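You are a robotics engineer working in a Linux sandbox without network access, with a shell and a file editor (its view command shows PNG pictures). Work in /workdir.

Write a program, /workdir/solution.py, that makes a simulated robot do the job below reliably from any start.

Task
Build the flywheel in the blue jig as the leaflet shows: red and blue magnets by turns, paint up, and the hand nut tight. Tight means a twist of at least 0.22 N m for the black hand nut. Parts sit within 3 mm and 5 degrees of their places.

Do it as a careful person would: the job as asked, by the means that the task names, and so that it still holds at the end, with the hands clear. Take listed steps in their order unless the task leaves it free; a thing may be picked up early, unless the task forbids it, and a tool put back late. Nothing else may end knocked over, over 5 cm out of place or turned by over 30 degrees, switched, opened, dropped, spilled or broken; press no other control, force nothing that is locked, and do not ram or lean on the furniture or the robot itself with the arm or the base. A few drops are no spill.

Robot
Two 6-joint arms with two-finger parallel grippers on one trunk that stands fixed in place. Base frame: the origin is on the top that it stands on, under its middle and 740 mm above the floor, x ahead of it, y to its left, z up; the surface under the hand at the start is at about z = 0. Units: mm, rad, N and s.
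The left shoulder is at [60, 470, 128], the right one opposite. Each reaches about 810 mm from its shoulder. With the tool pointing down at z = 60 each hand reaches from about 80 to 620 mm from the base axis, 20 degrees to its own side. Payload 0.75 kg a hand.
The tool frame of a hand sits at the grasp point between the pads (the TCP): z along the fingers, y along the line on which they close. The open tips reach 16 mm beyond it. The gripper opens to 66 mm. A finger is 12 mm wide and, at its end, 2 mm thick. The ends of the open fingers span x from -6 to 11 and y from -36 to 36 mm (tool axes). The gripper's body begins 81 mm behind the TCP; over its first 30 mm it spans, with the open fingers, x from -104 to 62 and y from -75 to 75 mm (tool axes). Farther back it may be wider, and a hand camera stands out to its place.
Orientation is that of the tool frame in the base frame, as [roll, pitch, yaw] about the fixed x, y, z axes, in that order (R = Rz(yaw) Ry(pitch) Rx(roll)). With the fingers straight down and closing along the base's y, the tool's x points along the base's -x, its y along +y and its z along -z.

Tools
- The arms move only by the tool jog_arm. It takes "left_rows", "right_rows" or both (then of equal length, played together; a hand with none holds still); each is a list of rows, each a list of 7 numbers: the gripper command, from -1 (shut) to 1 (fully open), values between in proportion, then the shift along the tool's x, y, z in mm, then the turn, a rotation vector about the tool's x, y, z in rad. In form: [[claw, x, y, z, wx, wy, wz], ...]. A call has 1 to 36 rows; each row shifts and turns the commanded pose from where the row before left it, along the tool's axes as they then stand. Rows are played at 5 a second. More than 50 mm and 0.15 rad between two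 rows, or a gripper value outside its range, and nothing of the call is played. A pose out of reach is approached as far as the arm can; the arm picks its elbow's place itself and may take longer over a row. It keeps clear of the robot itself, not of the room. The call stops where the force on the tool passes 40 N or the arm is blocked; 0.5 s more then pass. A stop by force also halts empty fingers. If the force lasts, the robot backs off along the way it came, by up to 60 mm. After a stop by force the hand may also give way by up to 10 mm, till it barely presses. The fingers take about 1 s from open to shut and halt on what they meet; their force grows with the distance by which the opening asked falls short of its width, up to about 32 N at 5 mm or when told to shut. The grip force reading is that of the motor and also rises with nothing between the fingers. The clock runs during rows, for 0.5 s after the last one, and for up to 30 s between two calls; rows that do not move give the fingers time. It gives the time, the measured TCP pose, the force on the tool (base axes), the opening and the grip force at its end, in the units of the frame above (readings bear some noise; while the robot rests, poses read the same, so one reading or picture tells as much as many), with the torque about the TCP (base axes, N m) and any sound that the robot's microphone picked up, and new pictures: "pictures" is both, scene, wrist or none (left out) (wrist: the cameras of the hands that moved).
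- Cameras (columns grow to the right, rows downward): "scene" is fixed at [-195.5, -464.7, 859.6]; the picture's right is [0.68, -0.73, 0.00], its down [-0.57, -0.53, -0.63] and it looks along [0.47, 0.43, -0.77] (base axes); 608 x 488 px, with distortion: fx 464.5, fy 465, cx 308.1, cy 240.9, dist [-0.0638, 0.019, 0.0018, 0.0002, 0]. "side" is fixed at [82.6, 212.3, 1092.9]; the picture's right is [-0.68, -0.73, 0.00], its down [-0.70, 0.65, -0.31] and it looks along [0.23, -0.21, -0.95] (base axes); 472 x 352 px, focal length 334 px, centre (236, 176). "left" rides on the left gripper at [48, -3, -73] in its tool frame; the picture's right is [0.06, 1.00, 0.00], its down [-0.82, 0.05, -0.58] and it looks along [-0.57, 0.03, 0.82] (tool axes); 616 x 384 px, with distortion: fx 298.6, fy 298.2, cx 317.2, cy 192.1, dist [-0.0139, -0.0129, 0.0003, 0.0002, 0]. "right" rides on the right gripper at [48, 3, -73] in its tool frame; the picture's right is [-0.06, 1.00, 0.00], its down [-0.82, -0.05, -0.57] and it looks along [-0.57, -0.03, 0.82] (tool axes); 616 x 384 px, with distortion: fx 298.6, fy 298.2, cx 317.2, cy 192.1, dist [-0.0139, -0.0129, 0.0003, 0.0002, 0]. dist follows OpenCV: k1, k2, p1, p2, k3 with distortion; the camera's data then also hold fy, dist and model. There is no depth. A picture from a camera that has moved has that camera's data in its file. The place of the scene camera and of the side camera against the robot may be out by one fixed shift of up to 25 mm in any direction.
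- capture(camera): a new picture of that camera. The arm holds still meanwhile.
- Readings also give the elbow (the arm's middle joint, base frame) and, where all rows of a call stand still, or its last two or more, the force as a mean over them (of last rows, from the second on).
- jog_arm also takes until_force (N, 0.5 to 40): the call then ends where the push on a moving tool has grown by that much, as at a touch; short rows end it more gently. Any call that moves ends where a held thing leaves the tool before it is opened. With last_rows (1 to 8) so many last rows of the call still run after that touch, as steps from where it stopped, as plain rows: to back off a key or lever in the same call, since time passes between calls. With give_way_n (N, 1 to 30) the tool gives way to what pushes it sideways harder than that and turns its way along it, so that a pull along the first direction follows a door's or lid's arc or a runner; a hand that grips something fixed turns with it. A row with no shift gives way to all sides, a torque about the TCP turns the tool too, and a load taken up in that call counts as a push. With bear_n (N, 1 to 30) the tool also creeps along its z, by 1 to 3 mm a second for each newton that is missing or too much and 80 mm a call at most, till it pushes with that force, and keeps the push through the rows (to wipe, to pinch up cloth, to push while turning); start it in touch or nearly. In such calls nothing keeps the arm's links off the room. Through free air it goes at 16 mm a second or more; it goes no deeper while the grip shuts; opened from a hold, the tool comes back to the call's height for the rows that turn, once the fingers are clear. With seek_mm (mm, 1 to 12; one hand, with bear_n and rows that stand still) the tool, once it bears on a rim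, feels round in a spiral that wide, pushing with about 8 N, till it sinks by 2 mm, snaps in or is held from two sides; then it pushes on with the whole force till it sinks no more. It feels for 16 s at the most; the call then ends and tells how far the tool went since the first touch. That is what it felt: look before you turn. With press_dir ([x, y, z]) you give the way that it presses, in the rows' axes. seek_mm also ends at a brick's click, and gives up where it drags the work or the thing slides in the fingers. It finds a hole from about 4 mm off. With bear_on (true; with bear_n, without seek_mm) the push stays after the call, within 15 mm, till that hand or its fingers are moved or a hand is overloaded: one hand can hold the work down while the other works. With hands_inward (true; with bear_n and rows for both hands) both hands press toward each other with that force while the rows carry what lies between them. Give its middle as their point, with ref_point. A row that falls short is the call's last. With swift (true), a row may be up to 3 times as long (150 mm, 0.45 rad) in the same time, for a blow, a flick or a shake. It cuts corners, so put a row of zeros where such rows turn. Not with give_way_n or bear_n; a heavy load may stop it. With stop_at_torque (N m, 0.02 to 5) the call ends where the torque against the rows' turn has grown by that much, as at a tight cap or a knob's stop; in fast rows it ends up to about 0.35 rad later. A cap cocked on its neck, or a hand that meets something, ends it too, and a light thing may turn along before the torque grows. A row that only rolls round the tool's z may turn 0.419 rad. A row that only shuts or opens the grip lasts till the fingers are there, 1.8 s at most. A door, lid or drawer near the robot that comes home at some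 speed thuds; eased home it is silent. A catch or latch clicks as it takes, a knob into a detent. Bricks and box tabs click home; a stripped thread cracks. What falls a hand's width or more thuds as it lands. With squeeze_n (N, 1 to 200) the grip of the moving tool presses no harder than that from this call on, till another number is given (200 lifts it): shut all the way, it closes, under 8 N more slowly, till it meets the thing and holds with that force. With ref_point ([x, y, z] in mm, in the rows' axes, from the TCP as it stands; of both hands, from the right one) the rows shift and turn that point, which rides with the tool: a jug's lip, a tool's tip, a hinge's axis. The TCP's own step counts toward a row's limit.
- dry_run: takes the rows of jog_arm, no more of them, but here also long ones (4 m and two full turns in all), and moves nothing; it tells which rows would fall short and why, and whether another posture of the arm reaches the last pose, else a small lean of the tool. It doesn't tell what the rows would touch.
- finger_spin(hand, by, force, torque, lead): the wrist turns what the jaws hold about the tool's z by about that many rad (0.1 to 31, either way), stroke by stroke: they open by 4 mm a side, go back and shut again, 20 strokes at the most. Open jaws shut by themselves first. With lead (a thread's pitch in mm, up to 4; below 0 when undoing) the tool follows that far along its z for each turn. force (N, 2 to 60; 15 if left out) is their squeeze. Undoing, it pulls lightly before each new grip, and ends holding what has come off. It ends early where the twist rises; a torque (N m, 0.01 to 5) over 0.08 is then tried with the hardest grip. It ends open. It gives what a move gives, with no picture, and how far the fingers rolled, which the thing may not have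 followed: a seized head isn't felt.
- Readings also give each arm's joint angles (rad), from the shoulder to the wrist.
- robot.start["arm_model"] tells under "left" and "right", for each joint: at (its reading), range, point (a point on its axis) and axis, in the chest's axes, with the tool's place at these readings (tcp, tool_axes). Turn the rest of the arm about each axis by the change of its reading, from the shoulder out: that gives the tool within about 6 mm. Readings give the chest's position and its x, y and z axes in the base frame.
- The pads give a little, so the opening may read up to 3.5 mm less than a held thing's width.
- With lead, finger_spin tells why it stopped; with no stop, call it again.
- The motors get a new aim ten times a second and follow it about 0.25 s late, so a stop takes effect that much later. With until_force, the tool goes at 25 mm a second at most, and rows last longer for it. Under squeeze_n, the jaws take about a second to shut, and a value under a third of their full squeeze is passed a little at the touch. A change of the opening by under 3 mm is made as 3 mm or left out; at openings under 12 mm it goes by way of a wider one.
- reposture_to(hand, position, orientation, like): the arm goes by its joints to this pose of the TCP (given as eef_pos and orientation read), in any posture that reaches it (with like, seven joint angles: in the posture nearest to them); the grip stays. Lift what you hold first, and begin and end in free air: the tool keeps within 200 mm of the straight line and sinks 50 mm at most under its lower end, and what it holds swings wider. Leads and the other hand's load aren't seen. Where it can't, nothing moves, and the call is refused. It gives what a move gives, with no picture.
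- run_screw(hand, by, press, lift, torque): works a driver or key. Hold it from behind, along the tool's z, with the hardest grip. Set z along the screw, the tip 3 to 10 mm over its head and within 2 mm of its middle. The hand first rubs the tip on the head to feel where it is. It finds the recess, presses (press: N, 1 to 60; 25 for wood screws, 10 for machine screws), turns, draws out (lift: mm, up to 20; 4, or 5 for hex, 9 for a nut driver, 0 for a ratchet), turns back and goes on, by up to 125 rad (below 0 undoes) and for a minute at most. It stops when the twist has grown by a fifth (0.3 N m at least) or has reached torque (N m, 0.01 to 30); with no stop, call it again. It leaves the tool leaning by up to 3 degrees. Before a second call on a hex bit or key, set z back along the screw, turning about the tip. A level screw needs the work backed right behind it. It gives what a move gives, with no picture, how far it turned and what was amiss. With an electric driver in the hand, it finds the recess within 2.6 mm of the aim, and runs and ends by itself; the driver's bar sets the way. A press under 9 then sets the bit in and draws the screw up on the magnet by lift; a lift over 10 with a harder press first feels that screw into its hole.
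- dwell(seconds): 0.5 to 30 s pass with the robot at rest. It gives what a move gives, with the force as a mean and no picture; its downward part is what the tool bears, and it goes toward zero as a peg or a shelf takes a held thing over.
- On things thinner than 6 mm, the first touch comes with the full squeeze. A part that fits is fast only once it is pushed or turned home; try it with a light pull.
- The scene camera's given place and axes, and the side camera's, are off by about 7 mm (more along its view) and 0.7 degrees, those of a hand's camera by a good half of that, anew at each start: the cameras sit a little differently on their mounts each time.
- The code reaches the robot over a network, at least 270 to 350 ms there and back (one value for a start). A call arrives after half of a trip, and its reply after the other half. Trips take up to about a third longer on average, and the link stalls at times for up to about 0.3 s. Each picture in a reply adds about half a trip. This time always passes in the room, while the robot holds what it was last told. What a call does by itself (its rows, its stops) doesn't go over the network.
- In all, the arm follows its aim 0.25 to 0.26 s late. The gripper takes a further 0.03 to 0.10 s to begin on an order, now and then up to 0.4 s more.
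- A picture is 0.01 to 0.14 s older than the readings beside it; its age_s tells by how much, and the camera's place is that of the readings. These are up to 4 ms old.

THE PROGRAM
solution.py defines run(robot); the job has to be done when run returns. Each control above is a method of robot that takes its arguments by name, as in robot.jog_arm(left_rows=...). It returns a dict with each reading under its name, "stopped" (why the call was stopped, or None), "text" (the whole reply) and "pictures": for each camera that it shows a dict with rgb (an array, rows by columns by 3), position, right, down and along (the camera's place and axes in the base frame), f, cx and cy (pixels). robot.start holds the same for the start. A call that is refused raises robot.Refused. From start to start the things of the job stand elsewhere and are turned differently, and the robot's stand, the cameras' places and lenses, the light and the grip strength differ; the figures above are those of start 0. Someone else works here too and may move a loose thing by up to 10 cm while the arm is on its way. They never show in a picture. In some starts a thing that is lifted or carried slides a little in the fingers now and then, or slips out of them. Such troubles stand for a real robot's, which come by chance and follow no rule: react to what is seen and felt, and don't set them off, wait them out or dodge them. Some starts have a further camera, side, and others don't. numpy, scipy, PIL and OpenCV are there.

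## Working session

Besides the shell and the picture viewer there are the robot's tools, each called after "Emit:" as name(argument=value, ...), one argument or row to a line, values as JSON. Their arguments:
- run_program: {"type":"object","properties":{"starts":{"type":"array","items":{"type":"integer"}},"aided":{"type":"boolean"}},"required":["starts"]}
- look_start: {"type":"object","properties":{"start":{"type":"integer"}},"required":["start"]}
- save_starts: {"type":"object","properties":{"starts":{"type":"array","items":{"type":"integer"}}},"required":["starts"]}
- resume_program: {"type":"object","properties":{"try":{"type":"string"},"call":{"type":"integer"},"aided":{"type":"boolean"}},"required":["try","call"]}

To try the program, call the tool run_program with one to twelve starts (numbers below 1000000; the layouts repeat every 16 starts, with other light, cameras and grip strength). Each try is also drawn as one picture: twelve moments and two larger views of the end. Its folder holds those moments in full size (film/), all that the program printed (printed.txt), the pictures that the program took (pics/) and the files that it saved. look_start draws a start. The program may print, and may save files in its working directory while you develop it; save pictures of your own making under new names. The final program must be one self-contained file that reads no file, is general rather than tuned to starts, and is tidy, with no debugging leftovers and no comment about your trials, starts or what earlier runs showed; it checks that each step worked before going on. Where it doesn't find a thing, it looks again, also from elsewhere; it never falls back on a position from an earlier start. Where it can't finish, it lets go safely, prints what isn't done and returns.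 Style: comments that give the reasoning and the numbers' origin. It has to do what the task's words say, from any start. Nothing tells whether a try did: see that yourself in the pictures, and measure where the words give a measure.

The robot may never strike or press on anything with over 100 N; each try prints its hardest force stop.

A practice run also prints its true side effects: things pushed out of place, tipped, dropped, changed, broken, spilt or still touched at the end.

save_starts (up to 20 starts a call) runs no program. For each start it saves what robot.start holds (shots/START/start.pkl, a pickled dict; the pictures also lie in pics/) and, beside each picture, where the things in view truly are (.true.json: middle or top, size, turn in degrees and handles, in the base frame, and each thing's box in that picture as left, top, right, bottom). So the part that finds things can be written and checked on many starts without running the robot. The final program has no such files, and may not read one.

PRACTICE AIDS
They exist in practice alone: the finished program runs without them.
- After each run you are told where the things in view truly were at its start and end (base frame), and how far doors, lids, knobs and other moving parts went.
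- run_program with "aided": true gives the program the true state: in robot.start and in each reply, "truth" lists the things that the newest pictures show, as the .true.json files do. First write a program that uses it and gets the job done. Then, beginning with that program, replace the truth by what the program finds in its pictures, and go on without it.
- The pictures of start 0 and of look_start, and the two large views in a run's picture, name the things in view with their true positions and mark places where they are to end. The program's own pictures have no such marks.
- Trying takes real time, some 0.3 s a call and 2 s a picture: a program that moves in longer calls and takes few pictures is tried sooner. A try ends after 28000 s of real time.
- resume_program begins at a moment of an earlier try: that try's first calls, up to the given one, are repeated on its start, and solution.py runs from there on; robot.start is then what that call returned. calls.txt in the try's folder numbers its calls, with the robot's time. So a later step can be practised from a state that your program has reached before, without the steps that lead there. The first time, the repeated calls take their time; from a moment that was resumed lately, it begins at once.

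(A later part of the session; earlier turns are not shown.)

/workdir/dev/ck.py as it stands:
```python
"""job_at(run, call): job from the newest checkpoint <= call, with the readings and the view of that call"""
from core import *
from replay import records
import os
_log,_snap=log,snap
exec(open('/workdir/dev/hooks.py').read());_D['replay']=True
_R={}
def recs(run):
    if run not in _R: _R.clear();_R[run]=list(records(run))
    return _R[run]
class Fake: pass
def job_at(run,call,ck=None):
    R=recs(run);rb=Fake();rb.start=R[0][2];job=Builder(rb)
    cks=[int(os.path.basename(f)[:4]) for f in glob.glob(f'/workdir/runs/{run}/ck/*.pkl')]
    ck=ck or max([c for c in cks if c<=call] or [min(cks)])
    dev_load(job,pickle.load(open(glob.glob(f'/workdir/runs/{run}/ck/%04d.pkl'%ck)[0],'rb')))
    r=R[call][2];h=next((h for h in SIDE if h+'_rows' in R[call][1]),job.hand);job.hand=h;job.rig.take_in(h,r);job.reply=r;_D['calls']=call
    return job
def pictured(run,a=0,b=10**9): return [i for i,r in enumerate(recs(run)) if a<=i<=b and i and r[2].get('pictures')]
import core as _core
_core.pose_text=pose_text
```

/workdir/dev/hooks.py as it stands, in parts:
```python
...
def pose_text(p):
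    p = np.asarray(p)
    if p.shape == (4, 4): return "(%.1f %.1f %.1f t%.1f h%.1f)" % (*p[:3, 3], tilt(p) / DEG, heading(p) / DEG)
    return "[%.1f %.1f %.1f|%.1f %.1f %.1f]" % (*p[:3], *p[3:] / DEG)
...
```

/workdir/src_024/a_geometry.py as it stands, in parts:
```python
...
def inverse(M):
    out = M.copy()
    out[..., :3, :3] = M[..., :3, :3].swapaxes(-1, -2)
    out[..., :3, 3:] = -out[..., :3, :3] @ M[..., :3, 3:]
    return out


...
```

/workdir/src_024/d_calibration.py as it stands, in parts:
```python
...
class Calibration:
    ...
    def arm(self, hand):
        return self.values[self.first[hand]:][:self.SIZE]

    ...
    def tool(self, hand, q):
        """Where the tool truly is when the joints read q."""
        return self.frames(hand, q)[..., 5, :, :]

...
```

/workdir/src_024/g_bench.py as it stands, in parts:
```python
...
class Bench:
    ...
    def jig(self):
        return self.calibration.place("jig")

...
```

```bash
cd /workdir && awk '$1>=112 && $1<=122' runs/024_start162/out.txt | cut -c1-260; cd dev; python3 - <<'E'
from ck import *
R=recs('024_start162')
for c in (114,115):
    n,k,r=R[c];print(r['text'][:900]);print(np.array(k.get('right_rows')).round(2))
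job=job_at('024_start162',115);print(pose_text(inverse(job.bench.jig())@job.tool()),job.arm.q)
job=job_at('024_start162',114);print(pose_text(inverse(job.bench.jig())@job.tool()),job.arm.q)
E
```

```text
112 425 ~       truth steel rivet [344.0, -176.0, 33.0] yaw 161.0 tilt 0
113 427 ~     move 6 miss [-0.1 -0.5 -2.8|-0.5 0.3 0.1] dq [ 0.3  7.4 -1.  -2.   3.3 -0.5] way [ 0. -1. -1.  0.  1. -1.] w 15.5
114 431 ~     move 15 miss [1.1 0.6 0.0|0.1 -0.1 -0.3] dq [-0.9  2.8 -3.5 -1.6 -0.2  5.4] way [ 1. -1.  1. -1. -1.  1.] w 65.9
114 431    jig 0.56 0.71 [0.7 -1.0 -0.5|-0.3 -0.4 -0.0]
114 431    check seated 0.36 = 0.67 0.54, 1.00 [-0.1 0.6 0.1|-0.0 -0.0 0.5] proud 0.44 = 0.69 0.63 [-1.5 0.4 2.8|-2.8 -2.9 0.5]
115 434 trouble: the arm stopped: stopped in row 12 (right hand): the force on the tool passed its limit at 40 N (the readings are from after the stop); the commanded pose is now the measured one
115 434 TROUBLE the arm stopped: stopped in row 12 (right hand): the force on the tool passed its limit at 40 N (the readings are from after the stop); the commanded pose is now the measured one
117 437 ~     move 4 miss [-1.8 -1.2 -3.0|-0.1 0.2 -0.6] dq [ 0.5 -0.  10.5  2.1 -5.2 10. ] way [ 0. -1. -1.  1.  1. -1.] w 15.5
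118 443 ~     move 24 miss [0.1 -0.9 -0.6|-0.1 -0.1 0.0] dq [-0.7 -1.3  3.2 -2.4 -3.  -0.9] way [-1.  1.  1.  1. -1. -1.] w 65.9
118 443    jig 0.71 0.81 [0.4 -0.3 -0.1|-0.2 -0.3 0.0]
118 443    check seated 0.75 = 0.89 0.84, 1.00 [0.5 0.5 -0.3|0.1 0.1 0.5] proud 0.77 = 0.89 0.87 [1.0 -0.2 1.5|1.9 1.0 0.5]
118 443 PART rivet 0.62 (395.5 -586.6 -0.0 t0.0 h0.0) ('right', 0.3)
119 450 ~     move 29 miss [2.3 1.1 0.8|0.7 -0.3 0.1] dq [ -2.6   3.9  -7.5  19.6   3.9 -15.3] way [-1.  1.  1.  1. -1. -1.] w 65.9
119 450 ~      overlap 0.00 gap -0.0
119 450    fit rivet 0.21 = 0.48 0.43, 1.00 (396.0 -586.6 0.2 t0.4 h-0.0) [0.6 -0.1 0.2|0.2 0.3 -0.0]
119 450 ~      overlap 0.00 gap 0.2
119 450 ~      overlap 0.00 gap -0.0
119 450    fit rivet 0.12 = 0.38 0.30, 1.00 (424.0 -594.0 2.7 t79.8 h166.1) [18.0 -4.8 -6.4|-108.4 13.2 129.5]
119 450 ~      overlap 0.00 gap 0.4
119 450 ~      overlap 0.00 gap -0.0
119 450    fit rivet 0.12 = 0.36 0.33, 1.00 (412.2 -602.9 1.4 t61.9 h122.5) [11.5 -8.2 -4.4|-65.0 35.6 108.3]
119 450 ~      overlap 0.00 gap 0.2
119 450 ~      overlap 0.00 gap -0.0
119 450    fit rivet 0.12 = 0.40 0.31, 1.00 (397.6 -588.9 21.8 t179.0 h68.2) [2.1 -2.5 -0.2|105.3 -144.9 0.9]
119 450 ~      overlap 0.00 gap -0.3
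119 450 ~      overlap 0.00 gap -0.0
119 450    fit rivet 0.21 = 0.48 0.43, 1.00 (396.0 -586.6 0.2 t0.4 h-0.0) [0.6 -0.1 0.2|0.2 0.3 -0.0]
119 450 ~      overlap 0.00 gap 0.2
119 450 ~      overlap 0.00 gap 0.2
119 450    fit rivet 0.21 = 0.48 0.43, 1.00 (403.9 -586.3 1.0 t21.2 h0.3) [4.4 0.2 0.3|0.7 -21.2 0.3]
119 450 ~      overlap 0.00 gap 0.4
119 450 ~      overlap 0.00 gap 0.2
119 450    fit rivet 0.21 = 0.48 0.43, 1.00 (403.9 -586.3 1.0 t21.2 h0.3) [4.4 0.2 0.3|0.7 -21.2 0.3]
119 450 ~      overlap 0.00 gap 0.4
120 456 ~     move 21 miss [-0.6 0.0 -1.5|-0.3 0.1 -0.2] dq [ 3.   3.   3.6 -7.4 -2.4 12.1] way [ 1.  1.  1. -1. -1.  1.] w 65.9
120 456 ~      overlap 0.00 gap 0.2
120 456    fit rivet 0.32 = 0.61 0.52, 1.00 (395.8 -586.6 -0.2 t0.5 h0.0) [0.4 0.0 -0.2|0.0 0.5 0.0]
120 456 ~      overlap 0.00 gap 0.2
120 456    fit rivet 0.32 = 0.61 0.52, 1.00 (395.8 -586.6 -0.2 t0.5 h0.0) [0.4 0.0 -0.2|0.0 0.5 0.0]
120 456 ~      overlap 0.00 gap 0.4
120 456    fit rivet 0.17 = 0.43 0.39, 1.00 (403.4 -587.2 1.4 t23.2 h0.4) [3.6 -0.4 0.5|-1.4 -23.2 0.3]
120 456 ~      overlap 0.00 gap 0.4
120 456    fit rivet 0.17 = 0.43 0.39, 1.00 (403.4 -587.2 1.4 t23.2 h0.4) [3.6 -0.4 0.5|-1.4 -23.2 0.3]
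120 456 ~      overlap 0.00 gap -0.2
120 456 ~      overlap 0.00 gap -0.2
120 456 ~      overlap 0.00 gap 0.7
120 456 ~      overlap 0.00 gap 0.7
120 456    marks [0.28 0.24 0.17 0.17]
120 456    plan cost 0.4 lean 10 opening 21.0 goal 13
121 462 ~     move 22 miss [-1.5 -0.6 0.2|0.0 0.2 0.0] dq [-2.9 -2.5  1.9 -0.6  3.7 -2.8] way [-1.  1.  1.  1. -1. -1.] w 20.9
121 462 ~      overlap 0.00 gap -0.2
121 462    fit rivet 0.38 = 0.63 0.61, 1.00 (395.8 -586.8 0.2 t0.9 h-0.0) [-0.1 -0.3 0.3|0.7 -0.1 -0.0]
122 464 ~     move 4 miss [-0.5 -0.0 -0.3|-0.0 0.3 -0.0] dq [ 0.9  1.2 -1.3 -4.3  4.1  4.2] way [-1.  1.  1.  1. -1. -1.] w 20.9
122 464    at [0.54 0.06 0.24]
122 464    at [0.54 0.06 0.24]
time_s: 430.8
left_eef_pos: [306.0, 465.5, 198.7]
left_orientation: [-3.079, 0.012, -3.077]
left_contact_force: [0.1, -0.4, 0.3]
left_moment: [0.01, 0.02, 0.0]
left_grip_width: 65.9
left_gripper_force: 0.0
left_joint angles: [-0.033, -0.379, 0.0, 2.051, 0.063, 1.456, 0.024]
left_elbow: [5.0, 468.0, 428.9]
right_eef_pos: [313.8, -165.0, 94.3]
right_orientation: [3.105, 0.341, 2.887]
right_contact_force: [6.1, 9.5, -1.1]
right_moment: [-0.21, 0.19, -0.16]
right_grip_width: 65.9
right_gripper_force: 0.0
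right_joint angles: [1.033, 0.131, 0.0, 1.908, -0.375, 1.002, 1.468]
right_elbow: [110.1, -385.9, 417.9]
right joints allow a turn about the tool's z of: [1.571, -4.538]
chest position: [-0.0, 0.0, 127.9]
chest axes: [[1.0, 0.0, 0.0], [0.0, 1.0, 0.0], [0.0, 0.0, 1.0]]
[[ 1.    2.46  0.06  4.8   0.    0.01  0.  ]
 [ 1.    1.44  0.58  1.12  0.01 -0.01  0.03]
 [ 1.    2.85  1.13  2.09  0.02 -0.01  0.07]
 [ 1.    4.21  1.61  2.74  0.03 -0.03  0.1 ]
 [ 1.    4.43  1.59  2.37  0.03 -0.03  0.11]
 [ 1.    4.    1.33  1.64  0.02 -0.04  0.1 ]
 [ 1.    3.59  1.13  1.05  0.01 -0.03  0.09]
 [ 1.    3.18  0.95  0.61  0.   -0.03  0.07]
 [ 1.    2.77  0.79  0.3   0.   -0.03  0.06]
 [ 1.    2.33  0.63  0.1  -0.   -0.02  0.05]
 [ 1.    1.85  0.47 -0.02 -0.   -0.02  0.04]
 [ 1.    1.35  0.32 -0.06 -0.   -0.01  0.03]
 [ 1.    0.8   0.18 -0.06 -0.   -0.01  0.02]
 [ 1.    0.3   0.07 -0.03 -0.   -0.    0.01]
 [ 1.    0.    0.    0.    0.    0.    0.  ]]
time_s: 434.4
left_eef_pos: [306.0, 465.6, 198.7]
left_orientation: [-3.079, 0.012, -3.077]
left_contact_force: [0.1, 0.5, -0.6]
left_moment: [0.04, 0.0, 0.0]
left_grip_width: 65.9
left_gripper_force: 0.0
left_joint angles: [-0.033, -0.379, 0.0, 2.051, 0.063, 1.456, 0.024]
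left_elbow: [5.0, 468.0, 428.9]
right_eef_pos: [317.7, -181.3, 97.8]
right_orientation: [-3.061, -0.011, -2.627]
right_contact_force: [5.8, 5.4, 5.5]
right_moment: [-0.16, 0.46, 0.1]
right_grip_width: 7.6
right_gripper_force: 33.1
right_joint angles: [0.878, 0.195, 0.0, 1.765, -0.075, 1.222, 0.389]
right_elbow: [134.9, -379.9, 411.0]
right joints allow a turn about the tool's z of: [2.618, -3.316]
chest position: [-0.0, 0.0, 127.9]
chest axes: [[1.0, 0.0, 0.0], [0.0, 1.0, 0.0], [0.0, 0.0, 1.0]]
stops so far: 1, the hardest at 40 N
stopped in row 12 (right hand): the force on the tool passed its limit at 40 N (the readi
[[ -1.    -3.08   1.47  -1.9    0.     0.     0.01]
 [ -1.    -4.62   0.57 -12.81  -0.    -0.    -0.  ]
 [ -1.    -3.7    0.41 -10.04   0.     0.    -0.  ]
 [ -1.     1.63  -0.75   8.48   0.02   0.02  -0.05]
 [ -1.    -1.97  -0.37   1.55   0.     0.03  -0.08]
 [ -1.    -2.73  -0.5    1.83  -0.     0.04  -0.12]
 [ -1.    -2.91  -0.59   1.52  -0.01   0.04  -0.12]
 [ -1.    -3.    -0.71   1.12  -0.02   0.04  -0.12]
 [ -1.    -3.05  -0.87   0.7   -0.02   0.03  -0.12]
 [ -1.    -2.84  -0.99   0.28  -0.02   0.02  -0.11]
 [ -1.    -2.56  -1.07  -0.03  -0.02   0.02  -0.09]
 [ -1.    -2.25  -1.1   -0.25  -0.02   0.01  -0.08]
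 [ -1.    -1.92  -1.08  -0.37  -0.02   0.01  -0.07]
 [ -1.    -1.56  -0.99  -0.42  -0.02   0.01  -0.06]
 [ -1.    -2.48  -0.48   1.37  -0.01  -0.01  -0.03]
 [ -1.     4.49  -0.38  16.45   0.     0.01   0.  ]
 [ -1.     0.42  -0.2    9.46   0.    -0.     0.  ]
 [ -1.     0.21  -0.11   4.96   0.    -0.     0.  ]
 [ -1.     0.1   -0.04   1.86   0.    -0.     0.  ]
 [ -1.     0.     0.     0.     0.     0.     0.  ]]
(1.8 2.4 98.5 t173.3 h169.5) [ 0.88  0.2   1.76 -0.08  1.22  0.39]
(0.1 18.3 94.7 t159.9 h-14.4) [ 1.03  0.13  1.91 -0.38  1.    1.47]
```

```bash
cd /workdir; ls; wc -l src/*
```

```text
build.py
dev
pics
runs
shots
solution.py
src
src_016
src_018
src_022
src_023
src_024
start0
   196 src/a_geometry.py
   299 src/b_shapes.py
   315 src/c_vision.py
   127 src/d_calibration.py
   237 src/e_arms.py
   187 src/f_parts.py
   312 src/g_bench.py
   290 src/h_planner.py
   797 src/i_job.py
  2760 total
```

```bash
cd /workdir; cat src/i_job.py | head -520
```

```text
# --------------------------------------------------------------------- job

# Paces in mm a row: an empty hand, a laden one, near things, and into a fit.
BRISK, LADEN, NEAR, GENTLE = 46, 32, 14, 6
# Where a part is tried, aside of where its fit seems to be (mm). The fits' mouths catch it
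# from 0.7 to 1.5 mm off, and the arm lands about 0.7 mm from its aim.
PECKS = np.vstack([np.zeros((3, 2)), ring_of(1, 0, 6)[[0, 3, 1, 4, 2, 5], :2], np.zeros((3, 2))])
# The nut's thread (mm a turn), and the wrist's range for a stroke.
LEAD, STROKE_START, STROKE_END = 1.25, -2.25, 2.75
# The twist to reach, in N m: the 0.22 that is asked for, the wrist's friction of up to 0.15, and a margin.
TIGHT = .55


def nearer_hands(point):
    return sorted(SIDE, key=lambda hand: norm(SHOULDER[hand] - point))


class Worker:
    """Moves and looks with one arm at a time, while the other waits out of the way."""

    def __init__(self, robot):
        self.robot, self.rig = robot, Rig(robot)
        self.bench = Bench(self.rig.calibration)
        self.planner = Planner(self.rig.calibration, self.bench)
        self.hand, self.parked = "left", set()
        self.held = None
        self.gripped = None  # the held part's fit when it was last seen to move in the fingers

    @property
    def arm(self):
        return self.rig.arms[self.hand]

    def tool(self):
        return self.rig.tool(self.hand)

    def move(self, poses, pace, **options):
        self.rig.straight(self.hand, poses, pace, **options)

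    def travel(self, goal, opening=None, look=False):
        points = swept_points(max(self.arm.opening, opening or 0), self.held)
        path = self.planner.route(self.hand, self.tool(), goal, points)
        self.parked.discard(self.hand)
        self.rig.follow(self.hand, path, LADEN if self.held else BRISK, opening, look)

    def withdraw(self):
        """Rises straight up till the hand, with its fingers open, and its load are over all that is near."""
        tool, points = self.tool(), swept_points(FULL_OPENING, self.held)
        tops = [apply(pose, shape.corners)[:, 2].max() for shape, pose in self.bench.obstacles()
                if shape.distance(apply(inverse(pose), tool[:3, 3] * (1, 1, 0) + UP)) < 40]
        level = min(max(tops, default=0), STUD_TOP + 10) + 12
        self.rig.follow(self.hand, self.planner.raised(self.hand, tool, points, max(level, 40)), NEAR)

    def park(self):
        """Before its own shoulder a hand is beyond the other's reach."""
        if self.hand not in self.parked:
            self.travel(shift(*SHOULDER[self.hand][:2]) @ shift(240, 0, 200) @ downward(0, 0), FULL_OPENING)
            self.parked.add(self.hand)

    def use(self, hand):
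        if hand != self.hand:
            self.park()
            self.hand = hand

    def look_at(self, points, distance, like=None, **wishes):
        like = self.tool() if like is None else like
        tool = self.planner.view_pose(self.hand, np.reshape(points, (-1, 3)), distance, like, **wishes)
        if tool is None:
            raise Trouble("there is no place to look from")
        self.travel(tool, FULL_OPENING, look=True)
        return self.rig.view

    def sweep(self, hand, points, weights, height, least):
        """Yields views of the table, each time the one that shows most of the weighted points for the way
        to it, till none shows `least`. What has been seen loses its weight."""
        self.use(hand)
        picture, tools = self.rig.look(hand).picture, self.planner.lookouts(hand, height)
        cameras = tools @ self.rig.calibration.mount(hand)
        local = apply(inverse(cameras), points)
        uv = picture.pixels(local)
        # A rivet can be made out from up to 130 mm farther than straight below the camera.
        shown = (picture.inside(uv, 20) & (sample(cv2.erode(picture.free, np.ones((25, 25))), uv) > 0)
                 & (norm(local) < height + 200) & (local[..., 2] > 0))
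        joints = self.rig.calibration.joints(hand, tools)
        while True:
            gains = shown @ weights
            best = (gains / (1.5 + (abs(joints - self.arm.q) * (2, 2, 2, 1, 1, 1)).max(1))).argmax()
            if gains[best] < least:
                return
            with suppress(Trouble):
                self.travel(tools[best], FULL_OPENING, look=True)
                weights[shown[best]] *= .5 * self.bench.hidden(points[shown[best]], cameras[best, :3, 3]) + .03
                yield self.rig.view
            shown[best] = False


class Surveyor(Worker):
    """Finds the jig, calibrates the arms on it and finds the parts."""

    def find_jig(self):
        pictures = self.robot.start["pictures"]
        for hand in SIDE:
            if not self.rig.place_camera(hand, pictures[hand]):
                self.use(hand)
                self.park()
                self.rig.place_camera(hand, self.rig.look(hand).data)
        fixed = [name for name in ("scene", "side") if name in pictures]
        support, pose = max((self.bench.spot_jig(Picture(pictures[name])) for name in fixed), key=lambda f: f[0])
        if support < .6:
            for hand in SIDE:
                self.use(hand)
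                self.park()
            support, pose = max((self.bench.spot_jig(Picture(self.robot.capture(camera=name)["pictures"][name]))
                                 for name in fixed), key=lambda f: f[0])
        if support < .5:
            raise Defeat("the jig wasn't found")
        self.bench.add_fixture("jig", JIG, pose)

    def calibrate(self, hand, turns_and_pitches):
        """Views of the jig with the wrist turned and pitched in several ways tell the joints' errors apart."""
        self.use(hand)
        views, good = [], 0
        for count, (turn, pitch) in enumerate(np.array(turns_and_pitches * 2) * DEG):
            if count >= len(turns_and_pitches) and good > 2:
                break
            middle = apply(self.bench.jig(), JIG.middle)
            bearing = np.arctan2(*(middle - SHOULDER[hand])[1::-1])
            with suppress(Trouble):
                views.append(self.look_at(middle, 210, downward(bearing + turn, pitch)))
                good += self.bench.measure(views[-1], "jig")
        if good < 2:
            raise Defeat(f"the {hand} arm couldn't be calibrated")
        return views

    def find_rack(self, views, name, shape):
        """A rack's slots repeat, so a view of a part of it may place it a slot off. It is looked at till it shows as a whole."""
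        fit = self.bench.spot_rack(views, shape)
        for yaw in (90, -90, 0):
            if fit.mark > .15 and (fit.seen < .75 or fit.mark < .45):
                with suppress(Trouble):
                    views.append(self.look_at(fit.pose[:3, 3], 260, downward(yaw * DEG, 0)))
                    fit = max(fit, self.bench.spot_rack(views[-1:], shape), key=lambda f: f.mark * (1 + f.seen))
            log("  rack", name, "%.2f %.2f" % (fit.mark, fit.seen), fit.mark and pose_text(fit.pose))  #DEV
        if fit.mark > .3:
            self.bench.add_fixture(name, shape, fit.pose)
            for view in views:
                self.bench.measure(view, name)
                view.picture.forget()

    def table_points(self):
        points = apply(self.bench.jig(), grid(*(np.arange(*ends, 30) for ends in AREA.T), [10]))
        return points[clearance(shift(*points.T), np.zeros((1, 4)), self.bench.furniture(), -50) > 0]

    def survey(self):
        bench = self.bench
        self.find_jig()
        views = self.calibrate("right", [(0, -5), (50, 25), (110, 0), (-40, 20), (-100, 0)])
        for aside in (0, -90, 90):
            if bench.leaflet is None:
                with suppress(Trouble):
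                    views.append(self.look_at(apply(bench.jig(), (185, aside, 20)), 300, downward(0, 25 * DEG)))
                    bench.find_leaflet(views[-1:])
        points = self.table_points()
        weights = np.ones(len(points))
        for hand in ("right", "left"):
            if hand == "left":
                views += self.calibrate("left", [(0, 0), (-60, 10), (60, 10)])
            for view in self.sweep(hand, points, weights, 170, 9):
                bench.measure(view, "jig")
                views.append(view)
            for name, shape in (("magnet rack", MAGNET_RACK), ("rivet rack", RIVET_RACK)):
                if name not in bench.fixtures:
                    self.find_rack(views, name, shape)
        self.rig.calibration.fix("jig")
        bench.find_leaflet(views)
        log("survey", len(views), "views; jig", pose_text(bench.jig()), [(n, pose_text(inverse(bench.jig()) @ p)) for n, p in zip("mr", [p for _, p in bench.racks()])], "leaflet", None if bench.leaflet is None else pose_text(inverse(bench.jig()) @ bench.leaflet))  #DEV
        for kind in KINDS.values():
            bench.scan(views, kind, sum(len(step.seats) for step in STEPS if step.name == kind.name))
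        log_parts(self)  #DEV

    def refit(self, view, part, poses, reach, lean=1, turn=6):
        """The best fit of a loose part from these poses. Far from the jig the calibration may be out by
        some mm in height, which the apparent size of the large parts shows."""
        kind = part.kind
        sighting = view.update().sighting(kind.shape, self.bench.screens(part.middle(), part))
        found = [pose for _, pose in sighting.search(poses, reach, keep=5)]
        pose = next((pose for pose in found if self.bench.possible(kind, pose, part)), found[0])
        fit = sighting.best(shift(z=[-3, 0, 3] if kind.large else [0]) @ pose, 4, spread(2, 1 + kind.large, lean, turn))
        if turn > 2:
            fit.pose = kind.turned(sighting, fit.pose)
        log("   fit", kind.name, "%.2f = %.2f %.2f, %.2f" % (fit.mark, fit.likeness, fit.support, fit.seen), pose_text(fit.pose), pose_text(difference(part.pose, fit.pose, kind.shape.middle)))  #DEV
        snap("fit %s t%.0f" % (kind.name, tilt(fit.pose) / DEG), sighting, fit.pose)  #DEV
        return fit

    def guesses(self, view, part):
        """Yields a fit for each way that a part may rest, the usual ones first, with how much it counts."""
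        kind, fits = part.kind, []
        reach = 14 + .2 * kind.shape.radius
        for attitude in (None, *kind.tumbled):
            for poses in self.bench.standings(kind, part.middle(), attitude):
                fits.append(self.refit(view, part, poses, reach))
                yield fits[-1], 1 if attitude is None else .9
        fits.append(self.refit(view, part, [part.pose], reach))
        yield fits[-1], .85
        for fit in sorted(fits, key=lambda f: -f.mark)[:2]:
            yield self.refit(view, part, kind.leaning(fit.pose), 8, lean=5), .8

    def rating(self, view, part, fit):
        """How surely a fit shows a loose part."""
        return fit.mark * self.bench.possible(part.kind, fit.pose, part) * self.bench.credit(view, part.kind, fit.pose, part)

    def examine(self, part, like=None):
        """Looks closely at a loose part and fits it anew; returns whether it is there. Where one
        view leaves a doubt, a second one settles it, as a wrong guess has the wrong parallax."""
        distance, guesses = 125 + part.kind.shape.radius, []
        least = part.kind.least_mark * self.bench.strictness[part.kind.name]
        view = self.look_at(part.middle(), distance, like, but=part)
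        for fit, weight in self.guesses(view, part):
            guesses.append((self.rating(view, part, fit) * weight, weight, fit.pose))
            if weight == 1 and guesses[-1][0] > .45:
                part.pose, part.likeness = fit.pose, 1 + fit.mark
                return True
        guesses = sorted((guess for guess in guesses if guess[0] > .7 * least), key=lambda guess: -guess[0])[:4]
        if not guesses:
            return False
        middle = apply(guesses[0][2], part.kind.shape.middle)
        view = self.look_at(middle, distance, but=part, slant=25 * DEG, unlike=[view.picture.pose])
        fits = [self.refit(view, part, [pose], 2.5, 1 if weight > .8 else 3, 2) for _, weight, pose in guesses]
        marks = [np.sqrt(first * self.rating(view, part, fit) * weight) for (first, weight, _), fit in zip(guesses, fits)]
        log("   marks", np.array(marks))  #DEV
        if max(marks) > least:
            part.pose, part.likeness = fits[np.argmax(marks)].pose, 1 + max(marks)
        return max(marks) > least

    def confirm(self, parts):
        """Takes the first of these finds that a closer look bears out into the list of loose parts."""
        for part in parts:
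            log("  found", part.kind.name, "%.2f" % part.likeness, pose_text(part.pose))  #DEV
            with suppress(Trouble):
                if self.examine(part):
                    self.bench.loose.append(part)
                    return True
            self.bench.mistaken.append(part)
        return False

    def search(self, kind, near, radius):
        """Searches the table within about that radius of a point for one more part of the kind."""
        log("SEARCH", kind.name, near, radius)  #DEV
        points, bench = self.table_points(), self.bench
        weights = np.exp(-.5 * (norm(points - near) / radius) ** 4)
        for hand in sorted(SIDE, key=lambda hand: norm(SHOULDER[hand] - near) - 200 * (hand == self.hand)):
            views, candidates = [], []
            for view in self.sweep(hand, points, weights, 130, 1.5) if weights.sum() > 6 else ():
                views.append(view)
                new = bench.candidates(view, kind, thorough=True)
                candidates += new
                if self.confirm(bench.judge(kind, [c for c in new if c[0] > .58], views)[:1]):
                    return True
            if self.confirm(bench.judge(kind, candidates, views)[:2 + len(views) // 4]):
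                return True
        return False


class Handler(Surveyor):
    """Takes parts up and puts them down."""

    def sense(self, anew=False):
        """The held part's fit in the newest picture, and whether it has slid or swung in the fingers.
        What lies behind it has edges too, so only a clearly better fit counts as such a change."""
        held, kind = self.held, self.held.kind
        sighting = self.rig.view.update().in_hand(kind.shape, self.bench.screens(apply(self.tool(), held.middle())))
        loose = np.array([1, .3, 1, (2 + 2 * kind.large) * DEG, 3 * DEG, 3 * DEG])
        fit, changed = sighting.refine(held.pose, loose if anew else loose / 2, self.gripped.pose, COARSE[3:]), anew
        if anew or fit.support < self.gripped.support - .1:
            def shifted(swings, slides):
                pads = shift(PAD_MIDDLE, 0, TIP - 3)
                return sighting.best([pads @ shift(z=z) @ rot(1, a * DEG) @ rot(0, b * DEG) @ inverse(pads) @ held.pose
                                      for a, b, z in grid(swings, held.hold.tips, slides)], 4, loose)

            others = [shifted(range(-12, 13, 4), [0])]
            if fit.support < .5:  # it may have slid, or swung far round between the pads
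                others.append(shifted(range(-6, 7, 6) if held.hold.round_axis else range(-78, 79, 6), [0, 5]))
            other = max(others, key=lambda f: f.evidence)
            log("    searched %.2f %.0f vs %.2f %.0f" % (other.support, other.evidence, fit.support, fit.evidence), pose_text(difference(held.pose, other.pose, kind.shape.middle)), level=2)  #DEV
            if other.evidence > fit.evidence + 6 and other.support > fit.support + .05:
                fit, changed = other, True
            # A magnet shows little but its top, and less of that once it has slid, so the share of its edges decides.
            for slide in (3, 6) if kind.name.endswith("magnet") and fit.support < .75 else ():
                other = shifted(range(-18, 19, 6), [slide])
                if other.support > max(fit.support + .15, .78):
                    fit, changed = other, True
        log("   feel %.2f %.2f" % (fit.support, fit.seen), pose_text(difference(held.pose, fit.pose, kind.shape.middle)), "*" * changed)  #DEV
        snap("feel " + kind.name, sighting, fit.pose)  #DEV
        return (fit, changed) if fit.support > .35 else (Fit(held.pose), False)

    def feel(self, anew=False):
        """Notes how the held part, hanging free, sits in the fingers."""
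        fit, changed = self.sense(anew)
        self.held.pose = fit.pose
        if changed:
            self.gripped = fit

    def closes_on(self, hold):
        width = self.rig.grip(self.hand, 0)
        log("   grip %.1f of %.1f" % (width, hold.width))  #DEV
        return hold.fits(width)

    def pick(self, part, plan):
        kind, grasp = part.kind, part.gripped(plan.hold) @ plan.grip
        part.shunned += (grasp,)
        rise = part.corners()[:, 2].max() + 10 - apply(grasp, hand_points(plan.opening))[:, 2].min()
        self.travel(shift(z=rise) @ grasp, plan.opening, look=True)
        fit = self.refit(self.rig.view, part, [part.pose], 5, turn=2)
        if fit.mark < .1:
            raise Trouble(f"the {kind.name} has gone")
        part.pose = fit.pose
        grasp = part.gripped(plan.hold) @ plan.grip
        self.move([shift(z=rise - 4) @ grasp, grasp], NEAR, touching=True)
        for allowed in (1.3, 2):
            miss = difference(self.tool(), grasp, (0, 0, TIP))[:3]
            log("   at", miss)  #DEV
            if norm(miss) > 5:
                raise Trouble("the fingers met something")
            if norm(miss) > allowed:
                self.move(grasp, NEAR, touching=True)
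        part.misses += 1
        if not self.closes_on(plan.hold):
            raise Trouble(f"the fingers didn't close on the {kind.name}")
        # The pads centre the part along their closing line.
        in_hand = inverse(self.tool()) @ part.gripped(plan.hold)
        in_hand = shift(y=(inverse(plan.grip) - in_hand)[1] @ np.r_[plan.grip[:3, 3], 1]) @ in_hand
        held = Part(kind, in_hand, tries=part.tries, hold=plan.hold)
        self.arm.load = [(5, held.middle(), kind.mass)]
        # It counts as held only once it has come up; what is stuck, or fixed, is let go again.
        self.move(shift(z=28) @ self.tool(), NEAR, look=True)
        self.bench.loose.remove(part)
        self.held, self.gripped = held, Fit(in_hand, np.ones(1))
        self.feel(anew=True)

    def release(self, extra=0.):
        opening, self.held, self.arm.load = self.held.hold.width + RELEASE + .5 + extra, None, []
        self.rig.grip(self.hand, opening)
        self.withdraw()

    def aim(self, pose):
        """The tool's pose that puts the held part there."""
        return pose @ inverse(self.held.pose)

    def put_down(self, pose):
        held = self.held
        self.travel(self.aim(shift(z=15) @ pose), look=True)
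        self.feel()
        # Aiming a little too low makes sure that the part stands before it is let go; a small one would swing.
        self.move([self.aim(shift(z=z) @ pose) for z in (8, -2 if held.kind.large else -.5)], GENTLE, touching=True)
        log("   put down", pose_text(difference(pose, self.tool() @ held.pose)))  #DEV
        self.bench.loose.append(Part(held.kind, shift(*(self.tool() @ held.pose - pose)[:2, 3]) @ pose, 2, held.tries))
        self.release(10)

    def lay_down(self):
        """Puts the held part on a free place: upright, else on its side, else as it hangs in the fingers."""
        held, kind = self.held, self.held.kind
        for attitude in (None, *kind.laid):
            for plan in self.planner.stagings(self.hand, held, attitude):
                return self.put_down(plan.spot)
        for spot in self.planner.free_spots([self.hand], kind.shape.bound + 15):
            tool = downward(np.arctan2(*(spot - SHOULDER[self.hand])[1::-1]), 0)
            lowest = apply(tool, np.vstack([held.corners(), hand_points(0)]))[:, 2].min()
            return self.put_down(shift(*(spot - apply(tool, held.middle()))[:2], 1 - lowest) @ tool @ held.pose)
        raise Defeat(f"there is no room to put the {kind.name} down")


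class Fitter(Handler):
    """Sets parts into the jig and checks them there."""

    def sight_jig(self, but=None):
        """Where the jig is by the newest picture, for the arm as it stands now, and what else may hide things in it."""
        view, bench = self.rig.view.update(), self.bench
        screens = [(self.held.kind.shape, view.tool @ self.held.pose)] if self.held else []
        sighting, fit = bench.sight(view, "jig", screens + ([(but.kind.shape, bench.jig() @ but.pose)] if but else []), but)
        log("   jig %.2f %.2f" % (fit.support, fit.seen), pose_text(difference(bench.jig(), fit.pose, (0, 0, 45))))  #DEV
        snap("jig", sighting, fit.pose)  #DEV
        return fit.pose if fit.support > .4 else bench.jig()

    def in_jig(self, jig, part):
        """A part that has been set in, as the newest picture shows it in the frame of that pose of the jig."""
        view = self.rig.view
        screens = [(self.held.kind.shape, inverse(jig) @ view.tool @ self.held.pose)] if self.held else []
        return Sighting(view.picture, inverse(jig) @ view.picture.pose, part.kind.shape, self.bench.assembly(part) + screens)

    def sight_seat(self, step):
        """Measures the held part, the jig, and the part that guides the held one, which has some play and
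        may have been pushed round. Returns the jig's pose."""
        self.feel()
        jig, guide = self.sight_jig(), self.bench.guide(step)
        if guide:
            sighting = self.in_jig(jig, guide)
            # A rib's ridge and eaves look alike and lie 3 degrees apart, so a clearly better fit aside wins.
            angles = np.array([0, -1.5, 1.5, -3, 3, -4.5, 4.5, -6, 6][:9 if guide.kind.name == "cage" else 1]) * DEG
            fits = [sighting.refine(pose, spread(.15, .3, .05, 1), tolerances=COARSE[4:]) for pose in guide.pose @ rot(2, angles)]
            fit = max(fits, key=lambda f: f.evidence + 3 * (f is fits[0]))
            log("   guide %.2f %.2f" % (fit.support, fit.seen), pose_text(difference(guide.seat, fit.pose)))  #DEV
            snap("guide", sighting, fit.pose)  #DEV
            if fit.support > .45:
                guide.settle(fit.pose)
        return jig

    def release_height(self, place):
        """How far over its seat the held part is let go. A finger that opens against a rim
        kicks the work, so it gets 3.5 mm of room, which is twice what the arm may be off by."""
        heights = np.arange(0, self.held.kind.drops[-1] + .1, .5)
        rooms = clearance(self.aim(shift(z=heights) @ place), swept_points(self.held.hold.width + RELEASE), self.bench.built())
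        log("   room %.1f" % rooms.max())  #DEV
        return heights[np.argmax(rooms >= min(3.5, rooms.max()))]

    def approach(self, place):
        """Comes to 6 mm over the fit from well above it. The part then goes sideways only while it is clear,
        and each joint's play is taken up the same way as on the last stretch."""
        entry, height = self.held.kind.entry, difference(place, self.tool() @ self.held.pose)[2]
        rise = max(entry + 14 - height, 0)
        self.move([shift(z=rise) @ self.tool()] * int(rise > 2)
                  + [self.aim(shift(z=z) @ place) for z in (height + rise - 5, entry + 6)], NEAR, look=True)

    def depth(self, place):
        """How far the held part, which may be tipped by what it touches, still is over its seat."""
        pose = inverse(place) @ self.tool() @ self.sense()[0].pose
        log("   depth %.1f" % self.held.kind.rise(pose), pose_text(difference(np.eye(4), pose)))  #DEV
        return self.held.kind.rise(pose) if tilt(pose) < 10 * DEG else np.inf

    def enter(self, place):
        """Lowers the held part into the mouth of its fit; returns whether it went in. The soft arm presses
        with a few newtons only where it doesn't. The nut is turned on the stud, which helps it find the thread."""
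        entry, spins = self.held.kind.entry, self.held.hold.spins
        heights = entry + 2.5, entry - 4.5 if entry > 8 else -1
        self.move([self.aim(shift(z=z) @ place) for z in heights], GENTLE, touching=True, look=not spins)
        start = self.arm.q[5]
        if spins:
            self.rig.roll(self.hand, STROKE_END - start, LEAD, look=True, stop_at_torque=.3)
        entered = self.depth(place) < entry - 1.5
        if spins and not entered:
            self.rig.roll(self.hand, start - self.arm.q[5], LEAD)
        return entered

    def sink(self, place):
        """Takes the held part on down as far as the fingers can; returns whether it got there."""
        height = self.release_height(place)
        for push in (0 if height else 1, 3):
            self.move(self.aim(shift(z=height - push) @ place), GENTLE, touching=True, look=True)
            log("   sink to", height)  #DEV
            depth = self.depth(place)
            if depth < height + 3.5:
                if height:  # the arm eases off, so that it doesn't spring when the fingers open
                    self.move(shift(z=max(height - depth, 0)) @ self.tool(), GENTLE, touching=True)
                return True
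        return False

    def insert(self, step, seat):
        """Sets the held part in. Where it sits up on an edge, it is lifted and tried again."""
        held, kind, bench = self.held, self.held.kind, self.bench
        self.travel(self.aim(bench.jig() @ shift(z=kind.hover) @ bench.offset(step) @ seat), look=True)
        held.seat = seat
        for attempt in range(2 * len(PECKS)):
            jig = self.sight_seat(step)
            place = jig @ bench.offset(step) @ seat
            miss = difference(place, self.tool() @ held.pose)
            log("   over", pose_text(miss))  #DEV
            if norm(miss[3:]) > 10 * DEG or held.misses >= kind.patience:
                break
            if attempt and norm(miss[:2]) < 3 and norm(miss[3:]) < 3 * DEG and miss[2] > kind.entry + 2.5:
                aside = shift(*PECKS[held.misses % len(PECKS)])
                # Once it is in, it is steered to the leaflet's place, which takes its guide round with it.
                inner = jig @ shift(*bench.offset(step)[:2, 3]) @ seat
                if self.enter(aside @ place) and (held.hold.spins or kind.entry < 8 or self.sink(aside @ inner)):
                    bench.seated.append(Part(kind, bench.offset(step) @ seat, tries=held.tries, seat=seat))
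                    return self.release()
                held.misses += 1
            self.approach(place)
        raise Trouble(f"the {kind.name} won't go in")

    def inspect(self, part):
        """Looks at a part that has been set in, from the side so that its height shows. Returns the jig's pose."""
        corners = part.kind.shape.corners
        top = corners[corners[:, 2] > corners[:, 2].max() - 1]
        view = self.look_at(apply(self.bench.jig() @ part.pose, top[::1 + len(top) // 10]), 130 + part.kind.shape.radius,
                            but=part, slant=38 * DEG, unlike=part.shunned)
        part.shunned += (view.picture.pose,)
        return self.sight_jig(part)

    def review(self, jig):
        """A jolt can throw a small part out again, so one that the newest picture doesn't bear out is checked anew."""
        for part in self.bench.seated:
            if part.checked and part.kind.tumbled:
                sighting = self.in_jig(jig, part)
                shown = sighting.usable(sighting.drawn(part.pose, sighting.edges(part.pose))[0]).sum()
                if shown > 22 and sighting.slide(part.pose, 1.2)[0] < .33:
                    log("REVIEW", part.kind.name, pose_text(part.seat), "%d %.2f" % (shown, sighting.slide(part.pose, 1.2)[0]))  #DEV
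                    part.checked, part.firm, part.misses = False, False, 0

    def check(self, part):
        """The part's fit in its seat, and the best one for it standing proud or askew."""
        kind, jig = part.kind, self.inspect(part)
        if len(part.shunned) == 1 and not self.bench.has("liner"):  # which covers the magnets
            self.review(jig)
        sighting = self.in_jig(jig, part)
        seated = sighting.refine(part.pose, spread(.45, .4, .3, 2), tolerances=COARSE[4:])
        seated.likeness = sighting.slide(seated.pose, .1)[0]
        poses = [*shift(z=np.arange(3, kind.entry + 3, 2)) @ part.pose]
        if kind.large:
            poses += [*(shift(z=[0, kind.entry / 2])[:, None] @ kind.leaning(part.pose, (3, 6, 10))).reshape(-1, 4, 4)]
        proud = sighting.best(poses, 1.5, spread(.7, 1.5, 2.5, 3))
        log("   check seated %.2f = %.2f %.2f, %.2f" % (seated.mark, seated.likeness, seated.support, seated.seen), pose_text(difference(part.seat, seated.pose)), "proud %.2f = %.2f %.2f" % (proud.mark, proud.likeness, proud.support), pose_text(difference(part.seat, proud.pose)))  #DEV
        snap("check " + kind.name, sighting, seated.pose)  #DEV
        snap("check proud", sighting, proud.pose)  #DEV
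        return seated, proud

    def press(self, part, pose):
        """Presses a part home with the shut fingers, where it stands highest in that pose.
        Returns whether they got down to where its top belongs."""
        kind = part.kind
        top = kind.tops[apply(pose, kind.tops)[:, 2].argmax()]
```

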